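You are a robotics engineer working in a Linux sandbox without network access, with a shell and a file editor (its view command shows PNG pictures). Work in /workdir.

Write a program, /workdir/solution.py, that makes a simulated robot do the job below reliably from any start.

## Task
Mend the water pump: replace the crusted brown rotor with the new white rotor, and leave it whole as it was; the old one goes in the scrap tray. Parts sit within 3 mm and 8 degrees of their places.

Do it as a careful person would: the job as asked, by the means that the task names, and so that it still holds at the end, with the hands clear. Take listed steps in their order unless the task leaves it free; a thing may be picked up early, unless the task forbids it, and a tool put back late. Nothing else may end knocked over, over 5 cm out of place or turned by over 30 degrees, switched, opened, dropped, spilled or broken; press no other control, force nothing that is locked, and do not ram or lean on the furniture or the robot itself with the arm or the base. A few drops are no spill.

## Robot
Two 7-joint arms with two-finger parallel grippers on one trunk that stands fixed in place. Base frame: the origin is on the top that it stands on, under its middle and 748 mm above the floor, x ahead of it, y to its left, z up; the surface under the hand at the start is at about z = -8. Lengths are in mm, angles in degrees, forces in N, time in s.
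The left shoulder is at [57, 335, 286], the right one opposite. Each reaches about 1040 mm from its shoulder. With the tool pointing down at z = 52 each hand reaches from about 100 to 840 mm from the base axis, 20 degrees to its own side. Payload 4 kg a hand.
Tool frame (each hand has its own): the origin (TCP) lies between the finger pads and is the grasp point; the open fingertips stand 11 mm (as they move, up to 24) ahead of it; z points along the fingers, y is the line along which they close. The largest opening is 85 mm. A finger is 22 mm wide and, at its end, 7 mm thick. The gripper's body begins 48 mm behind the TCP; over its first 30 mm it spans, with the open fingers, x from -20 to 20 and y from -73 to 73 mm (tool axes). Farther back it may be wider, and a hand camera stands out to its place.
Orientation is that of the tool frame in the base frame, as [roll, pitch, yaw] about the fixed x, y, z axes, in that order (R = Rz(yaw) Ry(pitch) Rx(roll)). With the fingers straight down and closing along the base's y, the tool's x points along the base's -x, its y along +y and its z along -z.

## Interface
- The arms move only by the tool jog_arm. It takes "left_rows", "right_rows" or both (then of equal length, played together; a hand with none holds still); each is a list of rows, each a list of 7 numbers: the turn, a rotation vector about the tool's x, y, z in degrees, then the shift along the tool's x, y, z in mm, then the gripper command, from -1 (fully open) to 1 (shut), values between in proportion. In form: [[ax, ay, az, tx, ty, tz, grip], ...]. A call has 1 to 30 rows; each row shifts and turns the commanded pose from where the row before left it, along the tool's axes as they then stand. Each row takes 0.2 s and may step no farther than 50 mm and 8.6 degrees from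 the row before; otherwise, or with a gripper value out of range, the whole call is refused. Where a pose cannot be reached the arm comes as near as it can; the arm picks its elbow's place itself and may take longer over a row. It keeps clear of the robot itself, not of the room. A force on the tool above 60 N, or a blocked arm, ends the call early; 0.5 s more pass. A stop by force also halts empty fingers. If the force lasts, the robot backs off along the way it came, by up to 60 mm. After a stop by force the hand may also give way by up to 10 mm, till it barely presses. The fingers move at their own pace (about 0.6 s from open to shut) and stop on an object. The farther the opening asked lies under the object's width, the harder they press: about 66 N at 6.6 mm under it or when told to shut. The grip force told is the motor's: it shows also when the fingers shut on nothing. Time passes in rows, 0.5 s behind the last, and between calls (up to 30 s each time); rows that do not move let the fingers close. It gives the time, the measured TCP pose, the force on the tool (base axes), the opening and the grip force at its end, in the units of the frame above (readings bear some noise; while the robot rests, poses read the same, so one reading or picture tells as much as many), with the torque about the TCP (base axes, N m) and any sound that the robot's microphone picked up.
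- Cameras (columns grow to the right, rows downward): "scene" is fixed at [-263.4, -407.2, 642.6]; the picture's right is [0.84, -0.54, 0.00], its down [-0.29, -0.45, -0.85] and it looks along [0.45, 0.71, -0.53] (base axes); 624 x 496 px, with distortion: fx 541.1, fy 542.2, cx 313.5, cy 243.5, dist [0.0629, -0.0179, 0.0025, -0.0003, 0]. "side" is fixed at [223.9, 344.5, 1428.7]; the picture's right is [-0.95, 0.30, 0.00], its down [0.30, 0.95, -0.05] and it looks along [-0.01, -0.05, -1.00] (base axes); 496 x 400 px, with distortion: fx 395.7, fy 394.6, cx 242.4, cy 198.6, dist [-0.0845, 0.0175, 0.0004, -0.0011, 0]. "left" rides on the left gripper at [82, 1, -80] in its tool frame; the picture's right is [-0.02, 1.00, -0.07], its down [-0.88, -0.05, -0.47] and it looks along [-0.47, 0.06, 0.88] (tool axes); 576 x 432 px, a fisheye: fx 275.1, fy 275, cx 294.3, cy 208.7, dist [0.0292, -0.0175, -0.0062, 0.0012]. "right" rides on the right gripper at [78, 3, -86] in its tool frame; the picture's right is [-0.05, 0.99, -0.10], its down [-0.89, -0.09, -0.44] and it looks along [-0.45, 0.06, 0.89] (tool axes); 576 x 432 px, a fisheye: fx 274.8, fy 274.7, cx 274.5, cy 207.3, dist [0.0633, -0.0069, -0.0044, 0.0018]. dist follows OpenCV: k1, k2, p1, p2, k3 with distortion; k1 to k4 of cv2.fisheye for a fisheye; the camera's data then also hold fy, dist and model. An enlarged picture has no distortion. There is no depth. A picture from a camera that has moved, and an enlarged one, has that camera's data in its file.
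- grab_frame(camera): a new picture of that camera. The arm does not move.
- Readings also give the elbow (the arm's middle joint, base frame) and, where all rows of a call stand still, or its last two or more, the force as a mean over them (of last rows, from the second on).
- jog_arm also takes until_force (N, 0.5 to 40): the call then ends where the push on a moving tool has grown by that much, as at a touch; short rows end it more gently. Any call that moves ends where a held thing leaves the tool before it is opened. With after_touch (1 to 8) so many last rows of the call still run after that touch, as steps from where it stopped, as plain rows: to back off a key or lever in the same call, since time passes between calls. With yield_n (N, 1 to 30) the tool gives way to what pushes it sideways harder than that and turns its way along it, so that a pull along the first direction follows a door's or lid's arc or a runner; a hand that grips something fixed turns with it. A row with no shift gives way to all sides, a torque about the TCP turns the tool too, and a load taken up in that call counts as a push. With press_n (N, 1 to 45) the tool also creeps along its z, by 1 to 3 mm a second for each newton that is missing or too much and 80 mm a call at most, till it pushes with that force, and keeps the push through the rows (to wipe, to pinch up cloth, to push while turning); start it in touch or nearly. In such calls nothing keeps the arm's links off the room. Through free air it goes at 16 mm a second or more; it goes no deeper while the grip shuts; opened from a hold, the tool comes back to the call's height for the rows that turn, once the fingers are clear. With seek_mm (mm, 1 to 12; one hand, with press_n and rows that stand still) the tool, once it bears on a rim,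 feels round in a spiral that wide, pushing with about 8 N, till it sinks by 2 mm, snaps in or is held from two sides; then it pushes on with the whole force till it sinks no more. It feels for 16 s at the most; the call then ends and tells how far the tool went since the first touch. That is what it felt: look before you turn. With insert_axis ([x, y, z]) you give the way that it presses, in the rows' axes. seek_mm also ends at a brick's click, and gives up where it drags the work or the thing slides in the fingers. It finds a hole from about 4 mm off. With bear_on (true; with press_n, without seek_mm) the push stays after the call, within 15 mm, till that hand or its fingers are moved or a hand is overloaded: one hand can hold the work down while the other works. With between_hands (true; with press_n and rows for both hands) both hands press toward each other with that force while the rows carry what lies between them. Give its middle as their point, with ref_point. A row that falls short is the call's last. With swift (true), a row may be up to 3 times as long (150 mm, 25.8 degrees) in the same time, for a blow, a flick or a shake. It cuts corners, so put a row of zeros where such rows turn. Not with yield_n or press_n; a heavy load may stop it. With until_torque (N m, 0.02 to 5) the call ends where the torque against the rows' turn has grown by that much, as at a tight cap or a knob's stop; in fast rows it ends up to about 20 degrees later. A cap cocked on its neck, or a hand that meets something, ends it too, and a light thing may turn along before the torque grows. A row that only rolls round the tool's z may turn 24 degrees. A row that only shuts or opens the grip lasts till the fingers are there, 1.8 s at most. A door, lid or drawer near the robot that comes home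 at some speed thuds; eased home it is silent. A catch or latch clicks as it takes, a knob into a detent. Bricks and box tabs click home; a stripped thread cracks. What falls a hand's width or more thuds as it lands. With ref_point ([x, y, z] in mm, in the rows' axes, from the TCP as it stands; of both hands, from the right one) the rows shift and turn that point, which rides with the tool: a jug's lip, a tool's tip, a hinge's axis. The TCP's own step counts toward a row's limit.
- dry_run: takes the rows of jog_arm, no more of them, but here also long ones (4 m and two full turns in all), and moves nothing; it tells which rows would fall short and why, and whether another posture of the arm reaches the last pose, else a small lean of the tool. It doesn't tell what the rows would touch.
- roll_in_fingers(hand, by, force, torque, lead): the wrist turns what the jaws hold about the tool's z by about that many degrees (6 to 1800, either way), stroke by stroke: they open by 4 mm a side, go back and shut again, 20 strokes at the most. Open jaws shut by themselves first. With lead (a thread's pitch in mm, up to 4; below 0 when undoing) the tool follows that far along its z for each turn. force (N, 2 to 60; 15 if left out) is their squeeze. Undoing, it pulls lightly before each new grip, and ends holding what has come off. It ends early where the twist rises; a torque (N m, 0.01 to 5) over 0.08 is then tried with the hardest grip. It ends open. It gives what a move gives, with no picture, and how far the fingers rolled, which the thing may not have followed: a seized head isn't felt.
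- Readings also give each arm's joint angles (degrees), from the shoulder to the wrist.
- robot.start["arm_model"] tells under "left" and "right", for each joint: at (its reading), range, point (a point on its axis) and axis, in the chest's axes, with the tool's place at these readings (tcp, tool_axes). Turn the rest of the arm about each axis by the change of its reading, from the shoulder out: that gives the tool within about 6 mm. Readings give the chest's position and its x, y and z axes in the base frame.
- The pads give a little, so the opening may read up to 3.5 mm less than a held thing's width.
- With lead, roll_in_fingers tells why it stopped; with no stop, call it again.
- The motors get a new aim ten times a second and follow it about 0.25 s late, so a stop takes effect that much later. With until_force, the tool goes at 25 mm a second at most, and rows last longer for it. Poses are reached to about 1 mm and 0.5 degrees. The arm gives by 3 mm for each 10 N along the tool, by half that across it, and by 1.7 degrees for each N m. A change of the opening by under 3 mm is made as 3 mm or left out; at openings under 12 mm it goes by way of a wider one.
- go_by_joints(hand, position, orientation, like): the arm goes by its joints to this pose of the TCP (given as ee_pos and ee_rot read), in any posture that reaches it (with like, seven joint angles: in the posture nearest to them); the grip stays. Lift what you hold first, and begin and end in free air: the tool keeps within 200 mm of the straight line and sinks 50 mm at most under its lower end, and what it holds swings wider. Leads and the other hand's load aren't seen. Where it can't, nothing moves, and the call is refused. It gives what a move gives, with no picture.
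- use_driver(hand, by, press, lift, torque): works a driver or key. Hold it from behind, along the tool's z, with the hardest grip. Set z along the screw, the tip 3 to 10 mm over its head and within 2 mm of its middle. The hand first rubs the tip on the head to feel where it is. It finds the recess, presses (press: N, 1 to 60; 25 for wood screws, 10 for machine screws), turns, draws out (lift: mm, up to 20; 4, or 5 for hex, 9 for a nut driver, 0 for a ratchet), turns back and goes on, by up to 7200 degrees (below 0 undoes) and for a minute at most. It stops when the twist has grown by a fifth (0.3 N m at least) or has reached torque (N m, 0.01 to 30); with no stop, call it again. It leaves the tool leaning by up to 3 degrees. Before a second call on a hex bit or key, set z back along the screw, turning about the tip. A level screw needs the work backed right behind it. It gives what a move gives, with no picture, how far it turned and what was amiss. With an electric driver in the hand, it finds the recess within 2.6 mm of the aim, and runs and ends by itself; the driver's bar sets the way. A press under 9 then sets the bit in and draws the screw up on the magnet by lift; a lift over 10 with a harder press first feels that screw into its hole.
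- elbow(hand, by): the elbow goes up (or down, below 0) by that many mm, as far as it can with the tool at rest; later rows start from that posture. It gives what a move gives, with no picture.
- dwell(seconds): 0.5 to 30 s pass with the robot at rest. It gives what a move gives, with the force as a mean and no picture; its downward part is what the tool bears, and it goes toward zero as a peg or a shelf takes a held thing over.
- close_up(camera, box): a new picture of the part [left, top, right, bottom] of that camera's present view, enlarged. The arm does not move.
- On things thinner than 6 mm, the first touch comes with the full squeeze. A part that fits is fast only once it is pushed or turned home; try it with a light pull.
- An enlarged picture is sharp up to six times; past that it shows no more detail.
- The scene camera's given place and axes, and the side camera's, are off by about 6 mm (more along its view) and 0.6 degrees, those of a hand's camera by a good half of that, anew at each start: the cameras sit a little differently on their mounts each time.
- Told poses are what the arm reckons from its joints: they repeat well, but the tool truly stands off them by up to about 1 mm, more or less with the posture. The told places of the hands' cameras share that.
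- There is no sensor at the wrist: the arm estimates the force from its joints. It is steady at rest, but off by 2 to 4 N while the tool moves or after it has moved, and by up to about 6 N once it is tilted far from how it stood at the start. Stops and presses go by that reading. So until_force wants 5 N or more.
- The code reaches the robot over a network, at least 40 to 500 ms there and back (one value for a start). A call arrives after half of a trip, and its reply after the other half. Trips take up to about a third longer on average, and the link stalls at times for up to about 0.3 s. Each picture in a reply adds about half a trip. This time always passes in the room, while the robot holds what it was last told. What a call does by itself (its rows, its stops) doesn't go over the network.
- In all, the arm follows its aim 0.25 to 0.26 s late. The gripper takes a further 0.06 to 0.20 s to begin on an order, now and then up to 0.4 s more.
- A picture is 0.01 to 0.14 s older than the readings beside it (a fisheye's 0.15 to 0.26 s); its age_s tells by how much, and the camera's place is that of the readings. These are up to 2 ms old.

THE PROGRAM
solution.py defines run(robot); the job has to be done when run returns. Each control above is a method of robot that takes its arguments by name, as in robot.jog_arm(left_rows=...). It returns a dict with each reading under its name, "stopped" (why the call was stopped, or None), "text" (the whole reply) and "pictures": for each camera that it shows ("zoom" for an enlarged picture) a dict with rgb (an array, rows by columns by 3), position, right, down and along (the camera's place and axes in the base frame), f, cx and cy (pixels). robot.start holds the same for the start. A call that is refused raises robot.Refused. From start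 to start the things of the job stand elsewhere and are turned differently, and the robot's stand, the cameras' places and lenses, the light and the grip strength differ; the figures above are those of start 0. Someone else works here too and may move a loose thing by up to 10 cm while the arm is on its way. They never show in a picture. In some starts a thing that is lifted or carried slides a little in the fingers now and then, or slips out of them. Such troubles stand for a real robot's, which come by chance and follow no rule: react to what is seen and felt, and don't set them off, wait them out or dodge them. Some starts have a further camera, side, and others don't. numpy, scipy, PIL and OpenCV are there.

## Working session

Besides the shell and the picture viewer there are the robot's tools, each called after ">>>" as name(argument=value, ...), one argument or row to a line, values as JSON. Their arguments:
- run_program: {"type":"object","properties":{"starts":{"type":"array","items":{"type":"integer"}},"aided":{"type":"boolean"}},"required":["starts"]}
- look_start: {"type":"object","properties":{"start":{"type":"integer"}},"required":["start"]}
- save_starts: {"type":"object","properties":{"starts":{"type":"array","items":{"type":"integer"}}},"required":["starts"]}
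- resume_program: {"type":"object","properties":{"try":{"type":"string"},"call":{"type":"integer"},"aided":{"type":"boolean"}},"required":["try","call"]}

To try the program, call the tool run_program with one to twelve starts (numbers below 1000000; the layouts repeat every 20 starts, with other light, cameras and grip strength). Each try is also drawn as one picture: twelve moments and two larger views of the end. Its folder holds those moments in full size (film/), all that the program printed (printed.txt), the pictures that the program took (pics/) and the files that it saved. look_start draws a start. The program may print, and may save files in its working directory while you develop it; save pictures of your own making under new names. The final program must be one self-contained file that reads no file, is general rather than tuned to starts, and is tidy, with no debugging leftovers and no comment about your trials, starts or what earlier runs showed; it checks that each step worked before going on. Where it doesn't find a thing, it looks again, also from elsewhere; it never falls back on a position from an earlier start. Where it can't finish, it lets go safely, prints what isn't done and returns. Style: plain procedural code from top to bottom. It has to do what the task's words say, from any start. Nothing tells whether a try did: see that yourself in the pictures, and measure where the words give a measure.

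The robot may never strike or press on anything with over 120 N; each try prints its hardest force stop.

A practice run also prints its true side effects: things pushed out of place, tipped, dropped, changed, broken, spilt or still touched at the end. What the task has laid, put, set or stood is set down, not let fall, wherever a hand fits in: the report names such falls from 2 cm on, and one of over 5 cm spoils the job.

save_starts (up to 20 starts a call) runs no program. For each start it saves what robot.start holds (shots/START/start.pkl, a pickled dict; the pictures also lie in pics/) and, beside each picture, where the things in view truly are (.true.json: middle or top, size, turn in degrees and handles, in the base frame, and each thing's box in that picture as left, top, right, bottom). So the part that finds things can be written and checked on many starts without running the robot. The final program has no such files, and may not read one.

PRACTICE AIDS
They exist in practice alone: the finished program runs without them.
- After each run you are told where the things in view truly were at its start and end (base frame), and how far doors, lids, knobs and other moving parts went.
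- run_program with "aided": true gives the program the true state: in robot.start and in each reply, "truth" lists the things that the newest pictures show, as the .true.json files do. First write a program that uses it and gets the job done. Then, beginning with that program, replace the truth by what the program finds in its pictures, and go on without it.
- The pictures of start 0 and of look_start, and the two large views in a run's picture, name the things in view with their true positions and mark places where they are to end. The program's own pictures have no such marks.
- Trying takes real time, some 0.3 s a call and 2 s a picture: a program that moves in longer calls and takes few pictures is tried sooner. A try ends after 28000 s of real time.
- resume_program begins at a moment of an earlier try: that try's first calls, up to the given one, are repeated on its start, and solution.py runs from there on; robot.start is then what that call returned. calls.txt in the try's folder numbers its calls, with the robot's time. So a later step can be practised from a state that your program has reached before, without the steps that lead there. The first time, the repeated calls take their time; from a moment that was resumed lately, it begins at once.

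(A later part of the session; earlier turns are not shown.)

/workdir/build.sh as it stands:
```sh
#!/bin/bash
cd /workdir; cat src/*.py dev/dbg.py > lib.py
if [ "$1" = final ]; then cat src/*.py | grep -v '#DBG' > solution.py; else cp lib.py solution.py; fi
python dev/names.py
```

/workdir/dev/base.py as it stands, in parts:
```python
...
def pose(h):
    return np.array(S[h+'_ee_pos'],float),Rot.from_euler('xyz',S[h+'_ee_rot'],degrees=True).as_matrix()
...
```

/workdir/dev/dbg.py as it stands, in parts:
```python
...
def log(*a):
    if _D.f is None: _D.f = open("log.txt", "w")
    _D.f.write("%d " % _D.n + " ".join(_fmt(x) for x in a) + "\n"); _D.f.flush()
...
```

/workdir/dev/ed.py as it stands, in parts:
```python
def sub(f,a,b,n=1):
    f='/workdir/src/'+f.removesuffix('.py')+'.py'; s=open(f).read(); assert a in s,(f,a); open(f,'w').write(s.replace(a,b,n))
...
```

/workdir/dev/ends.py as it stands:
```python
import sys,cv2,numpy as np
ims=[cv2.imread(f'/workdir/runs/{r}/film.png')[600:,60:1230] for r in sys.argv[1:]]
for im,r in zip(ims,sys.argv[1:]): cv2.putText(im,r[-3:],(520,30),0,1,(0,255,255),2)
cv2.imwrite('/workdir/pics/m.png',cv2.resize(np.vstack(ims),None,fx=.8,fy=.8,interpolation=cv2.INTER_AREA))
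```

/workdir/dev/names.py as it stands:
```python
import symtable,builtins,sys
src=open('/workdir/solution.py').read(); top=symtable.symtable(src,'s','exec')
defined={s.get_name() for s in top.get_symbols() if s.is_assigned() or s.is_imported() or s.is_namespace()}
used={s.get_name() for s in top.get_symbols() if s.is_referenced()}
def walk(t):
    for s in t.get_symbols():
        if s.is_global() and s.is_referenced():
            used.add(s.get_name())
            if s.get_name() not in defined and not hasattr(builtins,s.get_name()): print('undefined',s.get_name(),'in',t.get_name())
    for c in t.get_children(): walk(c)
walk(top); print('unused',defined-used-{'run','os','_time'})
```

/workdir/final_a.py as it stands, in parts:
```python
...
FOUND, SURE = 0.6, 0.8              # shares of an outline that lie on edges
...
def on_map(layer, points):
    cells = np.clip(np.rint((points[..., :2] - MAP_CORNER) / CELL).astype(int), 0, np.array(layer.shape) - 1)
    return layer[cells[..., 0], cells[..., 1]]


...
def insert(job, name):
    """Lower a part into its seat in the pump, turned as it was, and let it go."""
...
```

View /workdir/pics/s334.png

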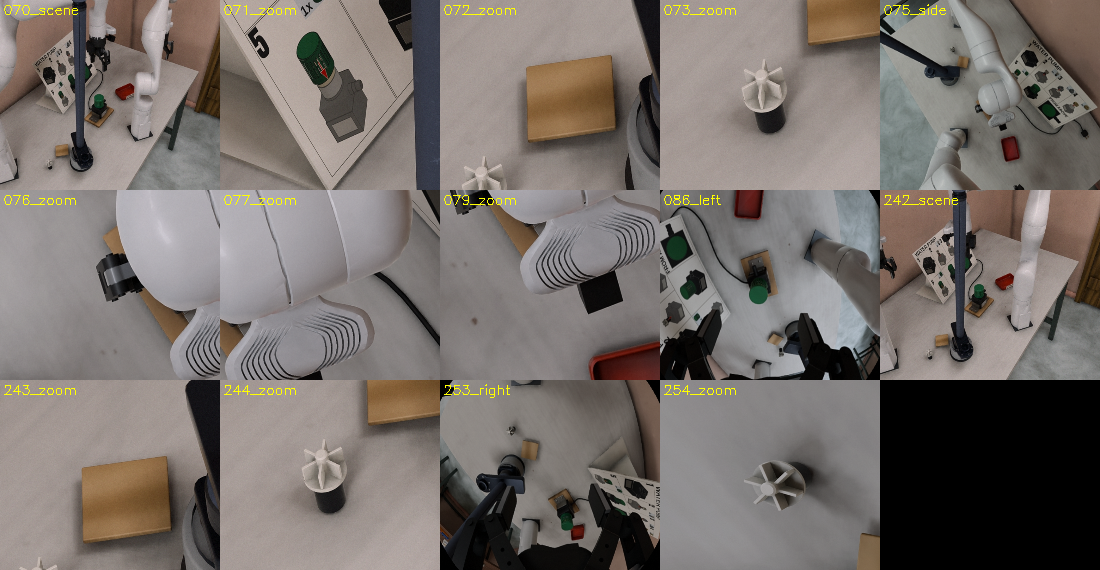

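View /workdir/runs/041_start335/film.png

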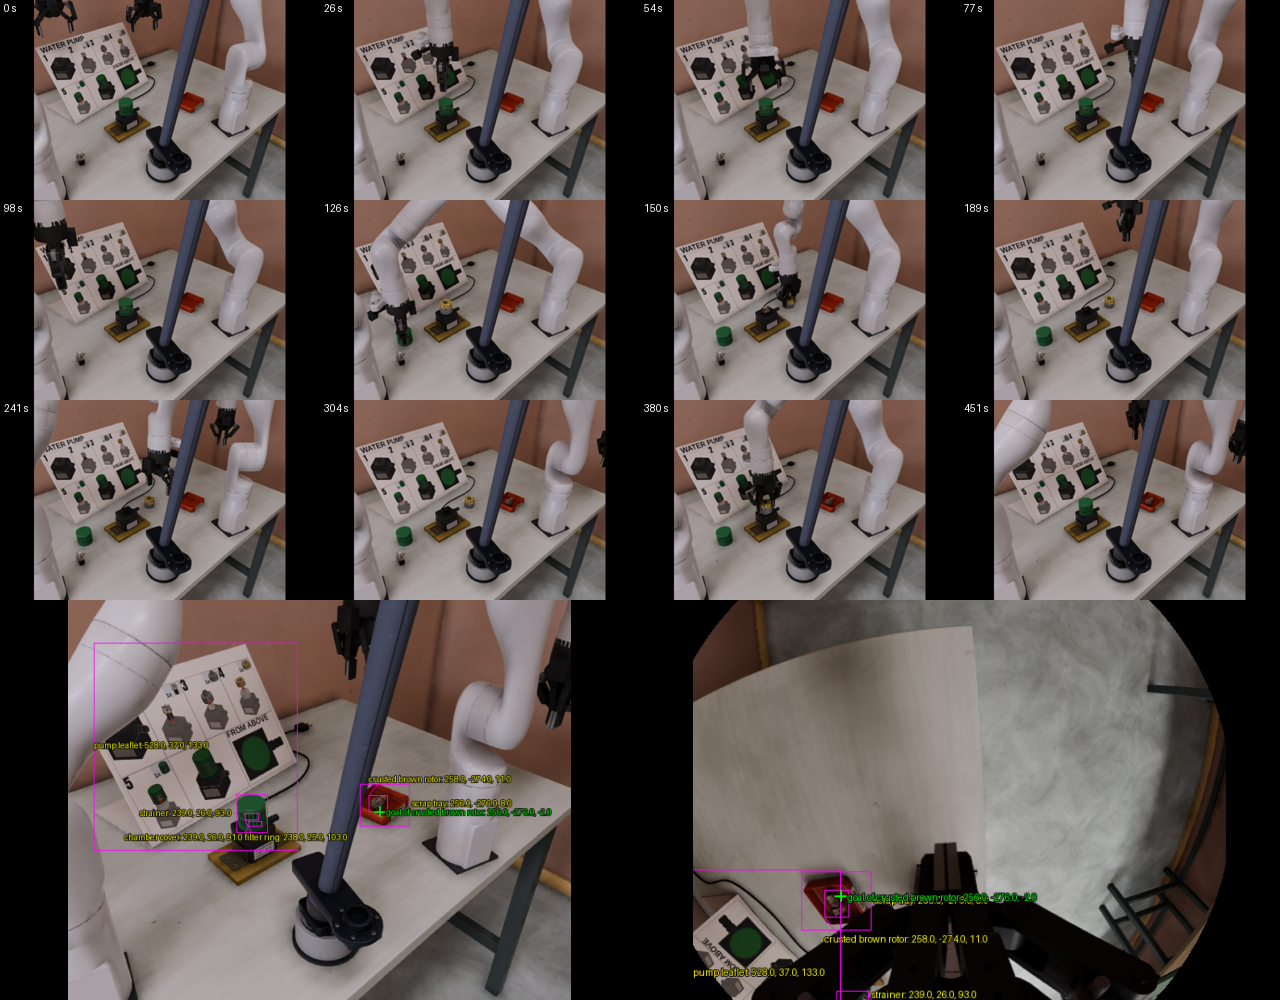

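```bash
cd /workdir && grep -n "def glimpses" -A18 src/*.py | cut -c1-170; grep -n "def roam" -A18 src/*.py | grep DBG; cat dev/ed.py
```

```text
src/h_find.py:281:def glimpses(job, name, near):
src/h_find.py-282-    """Places where the fixed cameras show a loose part."""
src/h_find.py-283-    for camera in sorted(set(job.robot.start["pictures"]) - set(HANDS)):
src/h_find.py-284-        wide = call(job, "grab_frame", camera=camera)["pictures"][camera]
src/h_find.py-285-        things = ~bare_table(*top_view(job, wide)) & ~hidden_by(job, wide, blocks(job), 10)
src/h_find.py-286-        on_table = within_arms(job) & ((job.beyond < 30) | ~job.charted)
src/h_find.py-287-        depth = depth_in(patches(opened(things, 7), 18 ** 2, 110 ** 2)) * on_table
src/h_find.py-288-        spots = sorted(peaks(depth, 9, 45), key=lambda spot: np.linalg.norm(spot - near))
src/h_find.py-289-        for place in (footing(job, wide, name, spot) for spot in spots[:8]):
src/h_find.py-290-            if in_frame(wide, project(wide, place), 6):
src/h_find.py-291-                score, pose = identify(job, with_edges(zoom(job, camera, wide, place + [0, 0, 20], 55)), name, place)
src/h_find.py-292-                if score > FOUND - 0.05:
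src/h_find.py-293-                    job.last_seen[name] = pose[:2, 3]
src/h_find.py-294-                    yield pose[:2, 3]
src/h_find.py-295-
src/h_find.py-296-
src/h_find.py-297-def inspect(job, name, pose):
src/h_find.py-298-    """Fit a part anew from close by, allowing that it leans on something. Gives its pose, or None."""
src/h_find.py-299-    part = visible(job, name)
def sub(f,a,b,n=1):
    f='/workdir/src/'+f.removesuffix('.py')+'.py'; s=open(f).read(); assert a in s,(f,a); open(f,'w').write(s.replace(a,b,n))
def fn(f,name,new):
    "replace a whole top-level function"
    import re
    f='/workdir/src/'+f.removesuffix('.py')+'.py'; s=open(f).read(); a=s.index('def '+name+'(');  m=re.search(r'\n\n\n|\Z',s[a:]); b=a+m.start()
    open(f,'w').write(s[:a]+new.strip('\n')+s[b:] if new else s[:a]+s[b+3:])
```

```bash
cd /workdir && python - <<'E'
import sys; sys.path.insert(0,'dev')
from ed import sub
sub('h_find','''                if score > FOUND - 0.05:
                    job.last_seen[name] = pose[:2, 3]
''','''                if score > FOUND - 0.05:
                    log("GLIMPSE", camera, float(score), pose, "beyond", float(on_map(job.beyond, place)), "charted", on_map(job.charted, place))  #DBG
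                    if on_map(job.beyond, place) > 0:    # a hand only goes where the table is mapped: get there in two
                        yield (place[:2] + job.pump[:2, 3]) / 2
                    job.last_seen[name] = pose[:2, 3]
''')
E
sed -i 's/^DROPS, SEED = .*/DROPS, SEED = 0, 0/' dev/dbg.py && ./build.sh
```

```text
unused set()
```

>>> run_program(
  starts=[334,320,335,354,374,360],
)

```text
start 334: the program ran to its end; ended at 694 s after 358 calls; force stops 0; side effects: none; picture: runs/042_start334/film.png
truly, at the start (base frame, mm): new white rotor middle [16.0, 144.0, 18.0], turned 104.0 degrees; filter ring middle [241.0, -169.0, 102.0], turned -54.0 degrees; chamber cover middle [241.0, -169.0, 90.0], turned -54.0 degrees; strainer middle [241.0, -169.0, 92.0], turned -54.0 degrees; pump scrap top [353.0, -383.0, -2.0], turned -77.0 degrees; pump leaflet middle [531.0, -63.0, 127.0], turned -46.0 degrees; scrap tray middle [353.0, -383.0, 8.0], turned -77.0 degrees
truly, at the end (base frame, mm): 
The pump is mended and the old rotor is in the scrap tray.
calls 358 t 693.6 | mishaps 192:new rotor doesn't show between fingers 196:new rotor isn't where it was 238:stopped in row 6 (left hand): arm was blocked

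start 320: the program ran to its end; ended at 874 s after 321 calls; force stops 0; side effects: none; picture: runs/042_start320/film.png
truly, at the start (base frame, mm): new white rotor middle [86.0, 566.0, 16.0], turned 37.0 degrees; filter ring middle [244.0, 227.0, 100.0], turned -83.0 degrees; chamber cover middle [244.0, 227.0, 88.0], turned -83.0 degrees; strainer middle [244.0, 227.0, 90.0], turned -83.0 degrees; pump scrap top [319.0, -64.0, -4.0], turned -98.0 degrees; scrap tray middle [319.0, -64.0, 5.0], turned -98.0 degrees; pump leaflet middle [556.0, 346.0, 130.0], turned -78.0 degrees; rotor rest middle [243.0, 513.0, 0.0], turned -77.0 degrees
truly, at the end (base frame, mm): new white rotor middle [245.0, 227.0, 66.0], turned -81.0 degrees; filter ring middle [245.0, 227.0, 100.0], turned -87.0 degrees; chamber cover middle [244.0, 227.0, 88.0], turned -91.0 degrees; strainer middle [244.0, 227.0, 90.0], turned -83.0 degrees; crusted brown rotor middle [321.0, -62.0, 20.0], turned -140.0 degrees; pump scrap top [319.0, -64.0, -4.0], turned -98.0 degrees; rotor rest middle [243.0, 513.0, 0.0], turned -77.0 degrees; scrap tray middle [319.0, -64.0, 5.0], turned -98.0 degrees
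The pump is mended and the old rotor is in the scrap tray.
calls 321 t 873.8 | mishaps

start 335: the program ran to its end; ended at 351 s after 242 calls; force stops 0; side effects: none; picture: runs/042_start335/film.png
truly, at the start (base frame, mm): new white rotor middle [140.0, 222.0, 19.0], turned 31.0 degrees; filter ring middle [239.0, 26.0, 103.0], turned -76.0 degrees; chamber cover middle [239.0, 26.0, 91.0], turned -76.0 degrees; strainer middle [239.0, 26.0, 93.0], turned -76.0 degrees; pump scrap top [255.0, -273.0, -2.0], turned -67.0 degrees; pump leaflet middle [528.0, 37.0, 133.0], turned -66.0 degrees; scrap tray middle [255.0, -273.0, 8.0], turned -67.0 degrees
truly, at the end (base frame, mm): new white rotor middle [239.0, 26.0, 69.0], turned 105.0 degrees; filter ring middle [239.0, 26.0, 103.0], turned -75.0 degrees; chamber cover middle [239.0, 26.0, 91.0], turned -75.0 degrees; strainer middle [239.0, 26.0, 93.0], turned -76.0 degrees; crusted brown rotor middle [251.0, -273.0, 22.0], turned 140.0 degrees; pump scrap top [255.0, -273.0, -2.0], turned -67.0 degrees; scrap tray middle [255.0, -273.0, 8.0], turned -67.0 degrees; rotor rest middle [168.0, 338.0, 3.0], turned -91.0 degrees; pump leaflet middle [528.0, 37.0, 133.0], turned -66.0 degrees
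The pump is mended and the old rotor is in the scrap tray.
calls 242 t 351.0 | mishaps 201:strainer isn't where it was

start 354: the program ran to its end; ended at 500 s after 299 calls; force stops 0; side effects: none; picture: runs/042_start354/film.png
truly, at the start (base frame, mm): new white rotor middle [16.0, 144.0, 18.0], turned 104.0 degrees; filter ring middle [241.0, -169.0, 102.0], turned -54.0 degrees; chamber cover middle [241.0, -169.0, 90.0], turned -54.0 degrees; strainer middle [241.0, -169.0, 92.0], turned -54.0 degrees; pump scrap top [353.0, -383.0, -2.0], turned -77.0 degrees; pump leaflet middle [531.0, -63.0, 127.0], turned -46.0 degrees; scrap tray middle [353.0, -383.0, 8.0], turned -77.0 degrees
truly, at the end (base frame, mm): 
The pump is mended and the old rotor is in the scrap tray.
calls 299 t 499.7 | mishaps

start 374: the program ran to its end; ended at 454 s after 282 calls; force stops 0; side effects: none; picture: runs/042_start374/film.png
truly, at the start (base frame, mm): new white rotor middle [16.0, 144.0, 18.0], turned 104.0 degrees; strainer middle [241.0, -169.0, 92.0], turned -54.0 degrees; pump scrap top [353.0, -383.0, -2.0], turned -77.0 degrees; pump leaflet middle [531.0, -63.0, 127.0], turned -46.0 degrees; scrap tray middle [353.0, -383.0, 8.0], turned -77.0 degrees
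truly, at the end (base frame, mm): 
The pump is mended and the old rotor is in the scrap tray.
calls 282 t 453.6 | mishaps

start 360: the program ran to its end; ended at 539 s after 269 calls; force stops 0; side effects: none; picture: runs/042_start360/film.png
truly, at the start (base frame, mm): new white rotor middle [86.0, 566.0, 16.0], turned 37.0 degrees; filter ring middle [244.0, 227.0, 100.0], turned -83.0 degrees; chamber cover middle [244.0, 227.0, 88.0], turned -83.0 degrees; strainer middle [244.0, 227.0, 90.0], turned -83.0 degrees; pump scrap top [319.0, -64.0, -4.0], turned -98.0 degrees; scrap tray middle [319.0, -64.0, 5.0], turned -98.0 degrees; rotor rest middle [243.0, 513.0, 0.0], turned -77.0 degrees; pump leaflet middle [556.0, 346.0, 130.0], turned -78.0 degrees
truly, at the end (base frame, mm): new white rotor middle [244.0, 228.0, 66.0], turned -81.0 degrees; filter ring middle [244.0, 227.0, 100.0], turned -83.0 degrees; chamber cover middle [244.0, 227.0, 88.0], turned -83.0 degrees; strainer middle [244.0, 227.0, 90.0], turned -83.0 degrees; crusted brown rotor middle [321.0, -63.0, 20.0], turned -140.0 degrees; pump scrap top [319.0, -64.0, -4.0], turned -98.0 degrees; rotor rest middle [243.0, 513.0, 0.0], turned -77.0 degrees; scrap tray middle [319.0, -64.0, 5.0], turned -98.0 degrees
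The pump is mended and the old rotor is in the scrap tray.
calls 269 t 537.6 | mishaps
```

```bash
cd /workdir && grep GLIMPSE runs/042_*/log.txt | cut -c1-150; ./L 042_start334 188 262 150
```

```text
runs/042_start320/log.txt:60 GLIMPSE side 0.62 <364.6 269.6 1.4 y-40 t81.7> beyond -53.54 charted True
runs/042_start320/log.txt:84 GLIMPSE side 0.60 <431.4 505.9 37.6 y100 t159.3> beyond 28.00 charted True
runs/042_start320/log.txt:115 GLIMPSE side 0.94 <88.8 571.5 -8.1 y-23 t0.0> beyond -8.00 charted True
runs/042_start334/log.txt:59 GLIMPSE scene 0.85 <24.2 138.4 -5.9 y-16 t0.0> beyond 206.11 charted False
runs/042_start335/log.txt:59 GLIMPSE scene 0.83 <152.3 220.4 -4.3 y31 t0.0> beyond 32.36 charted True
runs/042_start354/log.txt:73 GLIMPSE scene 0.89 <9.5 144.8 -6.6 y-16 t0.0> beyond 117.04 charted False
runs/042_start374/log.txt:64 GLIMPSE scene 0.82 <19.0 127.7 -6.5 y-16 t0.0> beyond 171.36 charted False
188 fit40 sight new rotor 0.91 <16.1 144.2 -5.7 y-16 t0.0> d [-0.2 1.5 0.0]
189   . jog r t376 2 <16.8 144.1 108.2 y104 t179.6> g42.8 q3=1 q7=10 e4 
190   . jog r t379 12 <16.2 144.0 52.6 y104 t179.6> g42.8 q3=0 q7=10 e5 
191   . jog r t380 1 <16.2 144.2 53.1 y104 t179.6> g42.8 q3=0 q7=10 e5 
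192 fit41 sight new rotor 0.13 <20.4 140.1 -5.7 y15 t0.0> d [4.3 -4.1 0.0]
192 fit42 tipped new rotor 0.11 <18.0 140.7 -5.1 y-16 t4.6> d [1.9 -3.5 0.6]
192 MISHAP the new rotor doesn't show between the fingers
192 STEP close_pump
193   . jog r t384 7 <16.3 144.4 109.3 y104 t179.8> g42.8 q3=2 q7=10 e2 
195   . jog r t386 4 <16.2 144.5 108.3 y104 t179.5> g42.8 q3=2 q7=10 e1 
196 fit43 sight new rotor 0.09 <3.7 133.6 -5.7 y4 t0.0> d [-12.4 -10.6 0.0]
196 fit44 tipped new rotor 0.08 <18.3 134.2 6.3 y-18 t4.2> d [2.2 -10.0 12.0]
196 MISHAP the new rotor isn't where it was
196 STEP close_pump
197   . jog r t390 7 <15.6 144.4 164.3 y104 t179.5> g42.8 q3=1 q7=10 e3 
199   . jog r t394 9 <76.4 141.8 304.5 y95 t179.8> g42.8 q3=5 q7=9 e3 
201 fit45 identify new rotor 0.86 <-69.8 108.4 3.0 y86 t80.2> d [-24.0 -11.2 9.3]
203   . jog l t401 5 <258.7 445.1 219.8 y16 t179.8> g42.8 q3=7 q7=14 e9 
205   . jog r t404 8 <28.9 134.7 304.2 y61 t158.5> g42.8 q3=9 q7=-24 e12 
206   . jog r t406 8 <-27.8 126.0 304.0 y22 t134.0> g42.8 q3=11 q7=-48 e21 
207   . jog r t409 8 <-27.8 126.1 77.5 y22 t134.0> g42.8 q3=10 q7=-29 e29 
208 fit46 sight new rotor 0.93 <-70.4 109.5 3.0 y85 t80.2> d [-0.7 1.0 0.0]
209   . jog r t414 12 <-27.9 126.2 22.5 y21 t133.9> g42.8 q3=9 q7=-26 e27 
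210   . jog r t415 1 <-27.9 126.3 22.8 y21 t134.0> g42.8 q3=9 q7=-26 e26 
211 fit47 sight new rotor 0.83 <-69.3 110.5 3.0 y85 t80.2> d [1.2 1.0 0.0]
211 fit48 tipped new rotor 0.97 <-71.3 108.6 2.9 y87 t80.5> d [-0.9 -0.9 -0.1]
212   . jog r t417 2 <-28.8 125.0 21.4 y22 t133.6> g42.8 q3=9 q7=-25 e26 
213   . jog r t419 1 <-28.7 125.1 21.6 y22 t133.6> g27.2 q3=9 q7=-25 e26 
214   . jog r t421 7 <-28.5 125.5 37.6 y22 t133.6> g27.2 q3=9 q7=-26 e25 
215   . jog r t423 5 <-29.3 124.5 71.1 y22 t133.6> g27.2 q3=10 q7=-28 e29 
217   . jog r t426 3 <38.4 131.9 76.8 y22 t148.0> g27.2 q3=15 q7=-30 e44 
218   . jog r t428 3 <136.9 141.7 76.4 y21 t170.2> g27.2 q3=25 q7=-31 e71 
219   . go_ r t430 0 <136.6 142.4 77.0 y21 t170.2> g27.2 q3=-4 q7=-50 e17 
220   . jog r t432 3 <236.6 152.2 76.4 y21 t167.9> g27.2 q3=10 q7=-59 e24 
221   . jog r t434 3 <335.6 163.2 76.5 y20 t145.9> g27.2 q3=34 q7=-73 e112 
222   . go_ r t436 0 <335.6 162.1 76.6 y20 t145.8> g27.2 q3=23 q7=-99 e72 
223   . jog r t437 2 <335.8 161.9 76.5 y20 t145.9> g27.2 q3=23 q7=-99 e73 
224 fit49 sight new rotor 0.94 <346.2 166.0 28.3 y39 t0.1> d [0.2 0.1 -0.0]
225   . jog r t440 1 <335.4 162.2 72.1 y20 t145.9> g27.2 q3=24 q7=-99 e74 
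226   . jog r t442 5 <335.8 162.2 49.3 y20 t145.8> g27.2 q3=27 q7=-102 e90 
227   . jog r t444 9 <335.3 162.8 41.6 y20 t145.9> g27.2 q3=28 q7=-102 e94 UF
228   . jog r t445 1 <335.5 162.5 41.5 y20 t145.9> g43.5 q3=28 q7=-102 e94 
229   . jog r t447 4 <335.3 162.2 97.2 y20 t146.0> g43.5 q3=21 q7=-95 e61 
230   . go_ r t448 0 <335.5 163.0 96.6 y20 t146.0> g43.5 q3=21 q7=-95 e60 
232   . jog r t451 8 <270.3 45.3 220.1 y4 t159.5> g43.5 q3=8 q7=-82 e9 
233   . jog r t454 8 <172.2 -130.3 218.8 y-19 t179.9> g43.5 q3=10 q7=-81 e12 
234   . go_ r t457 0 <259.4 -215.3 219.8 y-50 t179.7> g43.5 q3=4 q7=-80 e8 
235   . go_ l t461 0 <259.2 215.3 220.2 y-22 t179.9> g42.8 q3=-4 q7=-7 e3 
237   . jog l t464 9 <336.3 170.1 221.4 y-22 t179.7> g42.8 q3=-4 q7=-8 e9 stopped in row 6 (left hand): the arm was blocked (upper arm on something ou
238   . jog l t465 2 <287.3 199.1 220.4 y-22 t179.8> g42.8 q3=-4 q7=-8 e6 
238 MISHAP stopped in row 6 (left hand): the arm was blocked (upper arm on something outside)
238 STEP close_pump
238 no way left <346.0 166.0 107.2 y-22 t180.0>
238 no way left <346.0 166.0 107.2 y-82 t180.0>
238 no way left <346.0 166.0 107.2 y-142 t180.0>
238 no way left <346.0 166.0 107.2 y38 t180.0>
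238 no way left <346.0 166.0 107.2 y98 t180.0>
240   . jog l t468 4 <259.6 214.9 219.3 y-22 t179.6> g42.8 q3=-5 q7=-8 e3 
241   . go_ l t472 0 <207.5 506.8 220.0 y57 t179.8> g42.8 q3=2 q7=-7 e6 
242   . go_ r t477 0 <174.9 -130.4 219.9 y38 t179.9> g43.5 q3=-2 q7=-21 e4 
244   . jog r t481 12 <345.4 166.1 107.4 y38 t179.9> g43.5 q3=-0 q7=-22 e7 
245 fit50 sight new rotor 0.88 <345.8 166.0 -6.3 y39 t0.0> d [-0.2 -0.0 0.0]
245 fit51 tipped new rotor 0.89 <346.1 166.3 -6.1 y39 t0.5> d [0.1 0.3 0.2]
246   . jog r t486 12 <345.3 166.4 52.8 y39 t179.9> g43.5 q3=-0 q7=-21 e8 
247   . jog r t487 1 <345.4 166.5 52.8 y39 t179.9> g43.5 q3=-0 q7=-21 e8 
248 fit52 sight new rotor 0.93 <345.9 165.9 -6.3 y39 t0.0> d [0.2 -0.1 0.0]
249   . jog r t489 2 <346.5 166.0 52.9 y39 t179.9> g43.5 q3=-0 q7=-21 e7 
250   . jog r t491 2 <345.8 164.8 51.8 y39 t179.9> g43.5 q3=-0 q7=-21 e8 
251   . jog r t492 2 <345.3 166.2 51.7 y39 t179.6> g43.5 q3=-0 q7=-22 e7 
252   . jog r t493 2 <346.3 166.1 52.9 y39 t179.9> g43.5 q3=-0 q7=-21 e7 
253   . jog r t495 1 <346.3 166.0 52.8 y39 t179.9> g24.8 q3=-0 q7=-21 e7 
254   . jog r t497 7 <346.3 166.5 68.6 y39 t179.9> g24.8 q3=-0 q7=-21 e8 
255   . jog r t499 5 <346.4 166.3 101.8 y39 t179.9> g24.8 q3=-1 q7=-21 e8 
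257   . jog r t504 7 <238.2 144.1 88.3 y60 t179.8> g24.8 q3=-6 q7=-14 e25 
258 fit53 sight new rotor 0.87 <238.3 143.8 29.2 y61 t0.1> d [0.3 -0.2 -0.0]
258 fit54 tipped new rotor 0.93 <238.1 144.1 29.4 y60 t0.4> d [0.2 0.2 0.3]
259   . jog r t506 1 <238.6 144.5 83.4 y60 t179.8> g24.8 q3=-6 q7=-14 e25 
260   . jog r t508 5 <238.3 144.1 59.5 y60 t179.8> g24.8 q3=-6 q7=-14 e25 
261   . jog r t511 9 <238.8 144.8 52.7 y60 t179.8> g24.8 q3=-6 q7=-14 e25 UF
262   . jog r t512 1 <238.8 144.7 52.7 y60 t179.8> g42.8 q3=-6 q7=-14 e25 
```

```bash
cd /workdir && grep -H "blocked" runs/0[234]*/log.txt | grep -v MISHAP | sed 's/runs\///; s/\/log.txt//; s/F \[[^]]*\] //; s/stopped in row [0-9]* //; s/; the commanded.*//' | cut -c1-230 | tail -25; ls runs/0[234]*/log.txt | wc -l; grep "MISHAP.*blocked" runs/042_start334/log.txt; grep "^237" runs/042_start334/log.txt
```

```text
028_start198:1541   . jog r t3818 19 <530.2 -523.1 376.7 y-19 t175.1> g12.2 q3=2 q7=4 e1 (right hand): the arm was blocked (hand on something outside)
031_start214:243   . jog r t482 10 <365.5 -32.7 108.3 y-113 t126.3> g42.8 q3=4 q7=16 e5 (right hand): the arm was blocked
031_start214:377   . jog l t787 15 <85.9 102.8 282.8 y-89 t179.1> g42.8 q3=-2 q7=6 e2 (left hand): the arm was blocked (upper arm on something outside)
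031_start214:600   . go_ l t1238 0 <395.6 317.0 211.8 y-19 t174.8> g14.8 q3=24 q7=15 e19 stopped (left hand): the arm was blocked (upper arm on something outside)
031_start214:603   . jog l t1242 1 <395.1 314.3 213.3 y-19 t174.9> g14.8 q3=24 q7=14 e19 (left hand): the arm was blocked (upper arm on something outside)
031_start214:684   . go_ l t1439 0 <394.6 313.2 213.1 y-19 t174.9> g14.8 q3=23 q7=14 e19 stopped (left hand): the arm was blocked (upper arm on something outside)
031_start214:788   . jog l t1684 7 <233.0 477.9 303.7 y40 t179.4> g12.8 q3=0 q7=2 e6 (left hand): the arm was blocked (hand on something outside)
033_start249:385   . jog l t922 2 <484.3 235.0 304.9 y-13 t179.3> g13.1 q3=0 q7=-0 e5 (left hand): the arm was blocked (hand on something outside)
033_start252:407   . jog l t870 23 <400.6 631.2 361.6 y65 t179.9> g85.3 q3=-31 q7=-34 e60 (left hand): the arm was blocked
033_start252:412   . jog l t883 10 <467.4 569.2 368.6 y43 t179.6> g85.3 q3=-26 q7=-20 e50 (left hand): the arm was blocked
034_start255:646   . jog l t1358 2 <582.6 263.3 317.3 y-24 t178.1> g43.3 q3=-31 q7=5 e70 (left hand): the arm was blocked (hand on something outside)
034_start255:799   . jog l t1723 2 <545.7 337.8 315.6 y2 t177.8> g43.3 q3=-28 q7=-11 e63 (left hand): the arm was blocked (hand on something outside)
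035_start276:234   . jog r t419 4 <47.1 131.4 61.3 y-20 t115.7> g43.1 q3=-29 q7=-162 e98 (right hand): the arm was blocked (arm near the robot's body)
035_start276:236   . jog r t421 7 <47.8 131.0 36.6 y-19 t115.7> g43.1 q3=-28 q7=-162 e95 (right hand): the arm was blocked (arm near the robot's body)
035_start276:238   . jog r t423 7 <47.8 130.9 36.5 y-19 t115.7> g43.1 q3=-28 q7=-162 e95 (right hand): the arm was blocked (arm near the robot's body)
035_start276:240   . jog r t425 7 <47.8 130.9 36.5 y-19 t115.7> g43.1 q3=-28 q7=-162 e96 (right hand): the arm was blocked (arm near the robot's body)
035_start276:242   . jog r t427 7 <47.8 130.9 36.5 y-19 t115.7> g43.1 q3=-28 q7=-162 e95 (right hand): the arm was blocked (arm near the robot's body)
035_start276:244   . jog r t428 7 <47.8 130.9 36.5 y-19 t115.7> g43.1 q3=-28 q7=-162 e95 (right hand): the arm was blocked (arm near the robot's body)
035_start276:246   . jog r t430 7 <47.8 130.9 36.5 y-19 t115.7> g43.1 q3=-28 q7=-162 e96 (right hand): the arm was blocked (arm near the robot's body)
035_start276:248   . jog r t432 7 <47.8 130.9 36.5 y-19 t115.7> g43.1 q3=-28 q7=-162 e95 (right hand): the arm was blocked (arm near the robot's body)
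035_start276:250   . jog r t434 7 <47.8 130.9 36.5 y-19 t115.7> g43.1 q3=-28 q7=-162 e96 (right hand): the arm was blocked (arm near the robot's body)
035_start276:252   . jog r t436 7 <47.8 130.9 36.5 y-19 t115.7> g43.1 q3=-28 q7=-162 e96 (right hand): the arm was blocked (arm near the robot's body)
035_start276:254   . jog r t438 7 <47.8 131.0 36.6 y-19 t115.7> g43.1 q3=-28 q7=-162 e95 (right hand): the arm was blocked (arm near the robot's body)
035_start276:256   . jog r t440 7 <47.8 131.0 36.5 y-19 t115.7> g43.1 q3=-28 q7=-162 e95 (right hand): the arm was blocked (arm near the robot's body)
042_start334:237   . jog l t464 9 <336.3 170.1 221.4 y-22 t179.7> g42.8 q3=-4 q7=-8 e9 (left hand): the arm was blocked (upper arm on something outside)
170
238 MISHAP stopped in row 6 (left hand): the arm was blocked (upper arm on something outside); the commanded pose is now the measured one
237   . jog l t464 9 <336.3 170.1 221.4 y-22 t179.7> F [0.4 -1.1 -0.2] g42.8 q3=-4 q7=-8 e9 stopped in row 6 (left hand): the arm was blocked (upper arm on something outside); the commanded pose is now the measured one
```

View /workdir/runs/042_start334/film.png

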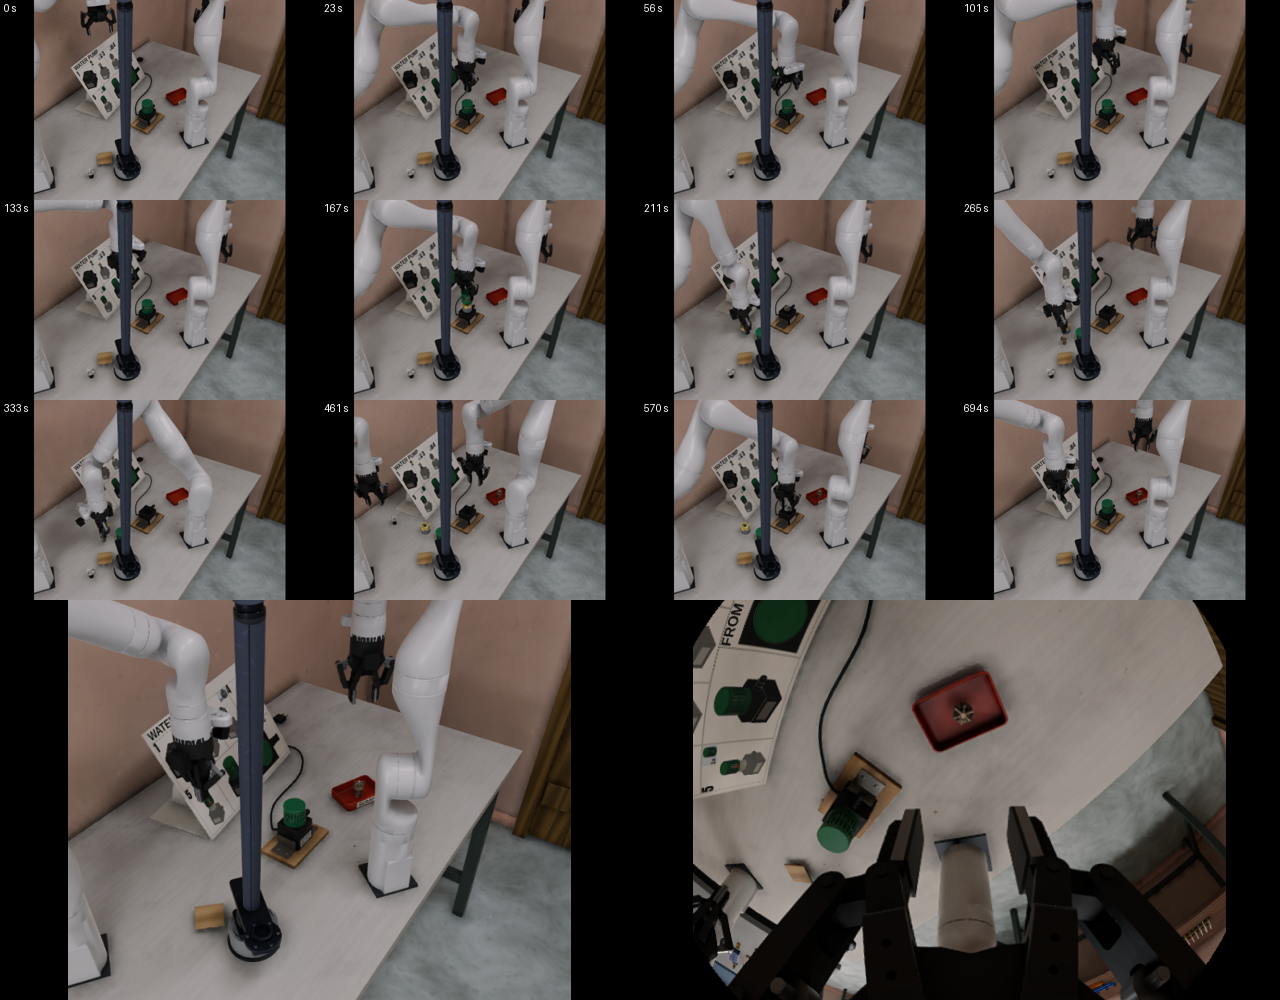

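```bash
cd /workdir && f=$(grep -l "def attempt" src/*.py) && python - "$f" <<'E'
import sys,os; sys.path.insert(0,'dev')
from ed import sub
sub(os.path.basename(sys.argv[1]),'''            if not tries_left or isinstance(mishap, Missing):
                raise
''','''            if not tries_left or isinstance(mishap, Missing):
                raise
            print(f"Trying again: {mishap}.")
''')
sub('h_find','''                    if on_map(job.beyond, place) > 0:    # a hand only goes where the table is mapped: get there in two
''','''                    if on_map(job.beyond, place) > 0:
''')
sub('h_find','''    """Places where the fixed cameras show a loose part."""
''','''    """Places where the fixed cameras show a loose part; before one that is off the map comes a stop halfway."""
''')
E
./build.sh final && python -m py_compile solution.py && awk 'length>120' solution.py | wc -l; diff final_a.py solution.py; rm -rf src_043; cp -r src src_043; cp solution.py final_b.py
```

```text
unused set()
0
1215c1215
<     """Places where the fixed cameras show a loose part."""
---
>     """Places where the fixed cameras show a loose part; before one that is off the map comes a stop halfway."""
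1225a1226,1227
>                     if on_map(job.beyond, place) > 0:
>                         yield (place[:2] + job.pump[:2, 3]) / 2
1731a1734
>             print(f"Trying again: {mishap}.")
```

>>> run_program(
  starts=[406,409,414,417,418,419,400,401,402,403,404,405],
)

```text
start 406: the program ran to its end; ended at 377 s after 215 calls; force stops 0; side effects: none; picture: runs/043_start406/film.png
truly, at the start (base frame, mm): 
truly, at the end (base frame, mm): 
The pump is mended and the old rotor is in the scrap tray.

start 409: the program ran to its end; ended at 362 s after 237 calls; force stops 0; side effects: none; picture: runs/043_start409/film.png
truly, at the start (base frame, mm): new white rotor middle [261.0, 63.0, 16.0], turned 61.0 degrees; filter ring middle [167.0, -94.0, 101.0], turned -77.0 degrees; chamber cover middle [167.0, -94.0, 89.0], turned -77.0 degrees; strainer middle [167.0, -94.0, 91.0], turned -77.0 degrees; pump scrap top [243.0, -393.0, -4.0], turned -135.0 degrees; pump leaflet middle [482.0, -113.0, 133.0], turned -70.0 degrees; scrap tray middle [243.0, -393.0, 6.0], turned -135.0 degrees
truly, at the end (base frame, mm): 
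The pump is mended and the old rotor is in the scrap tray.

start 414: the program ran to its end; ended at 446 s after 275 calls; force stops 0; side effects: none; picture: runs/043_start414/film.png
truly, at the start (base frame, mm): new white rotor middle [16.0, 144.0, 18.0], turned 104.0 degrees; filter ring middle [241.0, -169.0, 102.0], turned -54.0 degrees; chamber cover middle [241.0, -169.0, 90.0], turned -54.0 degrees; strainer middle [241.0, -169.0, 92.0], turned -54.0 degrees; pump scrap top [353.0, -383.0, -2.0], turned -77.0 degrees; pump leaflet middle [531.0, -63.0, 127.0], turned -46.0 degrees; scrap tray middle [353.0, -383.0, 8.0], turned -77.0 degrees
truly, at the end (base frame, mm): 
The pump is mended and the old rotor is in the scrap tray.

start 417: the program ran to its end; ended at 409 s after 243 calls; force stops 0; side effects: none; picture: runs/043_start417/film.png
truly, at the start (base frame, mm): 
truly, at the end (base frame, mm): 
The pump is mended and the old rotor is in the scrap tray.

start 418: the program ran to its end; ended at 284 s after 198 calls; force stops 0; side effects: none; picture: runs/043_start418/film.png
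truly, at the start (base frame, mm): 
truly, at the end (base frame, mm): 
The pump is mended and the old rotor is in the scrap tray.

start 419: the program ran to its end; ended at 379 s after 262 calls; force stops 0; side effects: none; picture: runs/043_start419/film.png
truly, at the start (base frame, mm): 
truly, at the end (base frame, mm): 
Trying again: the strainer left the fingers.
The pump is mended and the old rotor is in the scrap tray.

start 400: the program ran to its end; ended at 449 s after 261 calls; force stops 0; side effects: none; picture: runs/043_start400/film.png
truly, at the start (base frame, mm): new white rotor middle [86.0, 566.0, 16.0], turned 37.0 degrees; filter ring middle [244.0, 227.0, 100.0], turned -83.0 degrees; chamber cover middle [244.0, 227.0, 88.0], turned -83.0 degrees; strainer middle [244.0, 227.0, 90.0], turned -83.0 degrees; pump scrap top [319.0, -64.0, -4.0], turned -98.0 degrees; scrap tray middle [319.0, -64.0, 5.0], turned -98.0 degrees; pump leaflet middle [556.0, 346.0, 130.0], turned -78.0 degrees; rotor rest middle [243.0, 513.0, 0.0], turned -77.0 degrees
truly, at the end (base frame, mm): new white rotor middle [244.0, 228.0, 66.0], turned -21.0 degrees; filter ring middle [245.0, 228.0, 100.0], turned -83.0 degrees; chamber cover middle [244.0, 227.0, 88.0], turned -83.0 degrees; strainer middle [244.0, 227.0, 90.0], turned -83.0 degrees; crusted brown rotor middle [318.0, -62.0, 20.0], turned -140.0 degrees; pump scrap top [319.0, -64.0, -4.0], turned -98.0 degrees; rotor rest middle [243.0, 513.0, 0.0], turned -77.0 degrees; scrap tray middle [319.0, -64.0, 5.0], turned -98.0 degrees
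The pump is mended and the old rotor is in the scrap tray.

start 401: the program ran to its end; ended at 327 s after 216 calls; force stops 0; side effects: none; picture: runs/043_start401/film.png
truly, at the start (base frame, mm): new white rotor middle [165.0, 297.0, 21.0], turned -136.0 degrees; filter ring middle [274.0, 106.0, 105.0], turned -101.0 degrees; strainer middle [274.0, 106.0, 95.0], turned -101.0 degrees; pump scrap top [122.0, -123.0, 1.0], turned -71.0 degrees; pump leaflet middle [545.0, 52.0, 126.0], turned -99.0 degrees; scrap tray middle [122.0, -123.0, 11.0], turned -71.0 degrees; rotor rest middle [347.0, 389.0, 5.0], turned -103.0 degrees
truly, at the end (base frame, mm): new white rotor middle [274.0, 106.0, 71.0], turned 21.0 degrees; filter ring middle [274.0, 106.0, 105.0], turned -102.0 degrees; chamber cover middle [274.0, 106.0, 93.0], turned -102.0 degrees; strainer middle [274.0, 106.0, 95.0], turned -102.0 degrees; crusted brown rotor middle [123.0, -129.0, 25.0], turned -100.0 degrees; pump scrap top [122.0, -123.0, 1.0], turned -71.0 degrees; scrap tray middle [122.0, -123.0, 11.0], turned -71.0 degrees; rotor rest middle [347.0, 389.0, 5.0], turned -103.0 degrees
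The pump is mended and the old rotor is in the scrap tray.

start 402: the program ran to its end; ended at 347 s after 213 calls; force stops 0; side effects: none; picture: runs/043_start402/film.png
truly, at the start (base frame, mm): new white rotor middle [188.0, 296.0, 22.0], turned 156.0 degrees; filter ring middle [209.0, 118.0, 106.0], turned -89.0 degrees; chamber cover middle [209.0, 118.0, 94.0], turned -89.0 degrees; strainer middle [209.0, 118.0, 96.0], turned -89.0 degrees; pump scrap top [206.0, -155.0, 2.0], turned -78.0 degrees; pump leaflet middle [496.0, 53.0, 131.0], turned -82.0 degrees; rotor rest middle [224.0, 459.0, 6.0], turned -89.0 degrees; scrap tray middle [206.0, -155.0, 13.0], turned -78.0 degrees
truly, at the end (base frame, mm): new white rotor middle [209.0, 119.0, 72.0], turned 150.0 degrees; filter ring middle [209.0, 119.0, 106.0], turned -89.0 degrees; chamber cover middle [209.0, 118.0, 94.0], turned -89.0 degrees; strainer middle [209.0, 118.0, 96.0], turned -89.0 degrees; crusted brown rotor middle [204.0, -157.0, 26.0], turned -140.0 degrees; pump scrap top [206.0, -155.0, 2.0], turned -78.0 degrees; rotor rest middle [224.0, 459.0, 6.0], turned -89.0 degrees; scrap tray middle [206.0, -155.0, 13.0], turned -78.0 degrees; pump leaflet middle [496.0, 53.0, 131.0], turned -82.0 degrees
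The pump is mended and the old rotor is in the scrap tray.

start 403: the program ran to its end; ended at 341 s after 210 calls; force stops 0; side effects: none; picture: runs/043_start403/film.png
truly, at the start (base frame, mm): new white rotor middle [247.0, 204.0, 17.0], turned 140.0 degrees; chamber cover middle [211.0, 98.0, 89.0], turned -97.0 degrees; strainer middle [211.0, 98.0, 91.0], turned -97.0 degrees; pump scrap top [220.0, -134.0, -3.0], turned -78.0 degrees; pump leaflet middle [494.0, 125.0, 137.0], turned -90.0 degrees; scrap tray middle [220.0, -134.0, 6.0], turned -78.0 degrees; rotor rest middle [197.0, 427.0, 1.0], turned -126.0 degrees
truly, at the end (base frame, mm): new white rotor middle [210.0, 97.0, 67.0], turned 144.0 degrees; filter ring middle [210.0, 98.0, 101.0], turned -96.0 degrees; chamber cover middle [211.0, 98.0, 89.0], turned -96.0 degrees; strainer middle [211.0, 98.0, 91.0], turned -97.0 degrees; crusted brown rotor middle [223.0, -132.0, 21.0], turned -180.0 degrees; pump scrap top [220.0, -134.0, -3.0], turned -78.0 degrees; rotor rest middle [197.0, 427.0, 1.0], turned -126.0 degrees; scrap tray middle [220.0, -134.0, 6.0], turned -78.0 degrees; pump leaflet middle [494.0, 125.0, 137.0], turned -90.0 degrees
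Trying again: the strainer isn't where it was.
The pump is mended and the old rotor is in the scrap tray.

start 404: the program ran to its end; ended at 292 s after 198 calls; force stops 0; side effects: none; picture: runs/043_start404/film.png
truly, at the start (base frame, mm): new white rotor middle [260.0, 73.0, 15.0], turned -145.0 degrees; filter ring middle [254.0, -65.0, 99.0], turned -75.0 degrees; chamber cover middle [254.0, -65.0, 87.0], turned -75.0 degrees; strainer middle [254.0, -65.0, 89.0], turned -75.0 degrees; pump scrap top [204.0, -301.0, -6.0], turned -105.0 degrees; pump leaflet middle [550.0, -61.0, 128.0], turned -60.0 degrees; scrap tray middle [204.0, -301.0, 4.0], turned -105.0 degrees
truly, at the end (base frame, mm): new white rotor middle [253.0, -65.0, 65.0], turned -135.0 degrees; filter ring middle [254.0, -64.0, 99.0], turned -77.0 degrees; chamber cover middle [254.0, -65.0, 87.0], turned -76.0 degrees; strainer middle [254.0, -65.0, 89.0], turned -76.0 degrees; crusted brown rotor middle [206.0, -304.0, 18.0], turned -20.0 degrees; pump scrap top [204.0, -301.0, -6.0], turned -105.0 degrees; scrap tray middle [204.0, -301.0, 4.0], turned -105.0 degrees; pump leaflet middle [550.0, -61.0, 128.0], turned -60.0 degrees
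The pump is mended and the old rotor is in the scrap tray.

start 405: the program ran to its end; ended at 334 s after 201 calls; force stops 0; side effects: none; picture: runs/043_start405/film.png
truly, at the start (base frame, mm): new white rotor middle [153.0, 148.0, 21.0], turned -27.0 degrees; filter ring middle [220.0, 191.0, 105.0], turned -79.0 degrees; chamber cover middle [220.0, 191.0, 93.0], turned -79.0 degrees; strainer middle [220.0, 191.0, 95.0], turned -79.0 degrees; pump scrap top [173.0, -35.0, 1.0], turned -48.0 degrees; pump leaflet middle [476.0, 222.0, 139.0], turned -69.0 degrees; scrap tray middle [173.0, -35.0, 11.0], turned -48.0 degrees
truly, at the end (base frame, mm): new white rotor middle [220.0, 191.0, 71.0], turned 42.0 degrees; filter ring middle [219.0, 191.0, 105.0], turned -79.0 degrees; chamber cover middle [220.0, 191.0, 93.0], turned -79.0 degrees; strainer middle [220.0, 191.0, 95.0], turned -79.0 degrees; crusted brown rotor middle [171.0, -31.0, 25.0], turned -120.0 degrees; pump scrap top [173.0, -34.0, 1.0], turned -48.0 degrees; rotor rest middle [102.0, 484.0, 5.0], turned -132.0 degrees; scrap tray middle [173.0, -34.0, 11.0], turned -48.0 degrees; pump leaflet middle [476.0, 222.0, 139.0], turned -69.0 degrees
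The pump is mended and the old rotor is in the scrap tray.
```

```bash
cd /workdir && python dev/ends.py 043_start406 043_start409 043_start414 && cp pics/m.png pics/m1.png && python dev/ends.py 043_start417 043_start418 043_start419 && cp pics/m.png pics/m2.png
```

```text
(no output)
```

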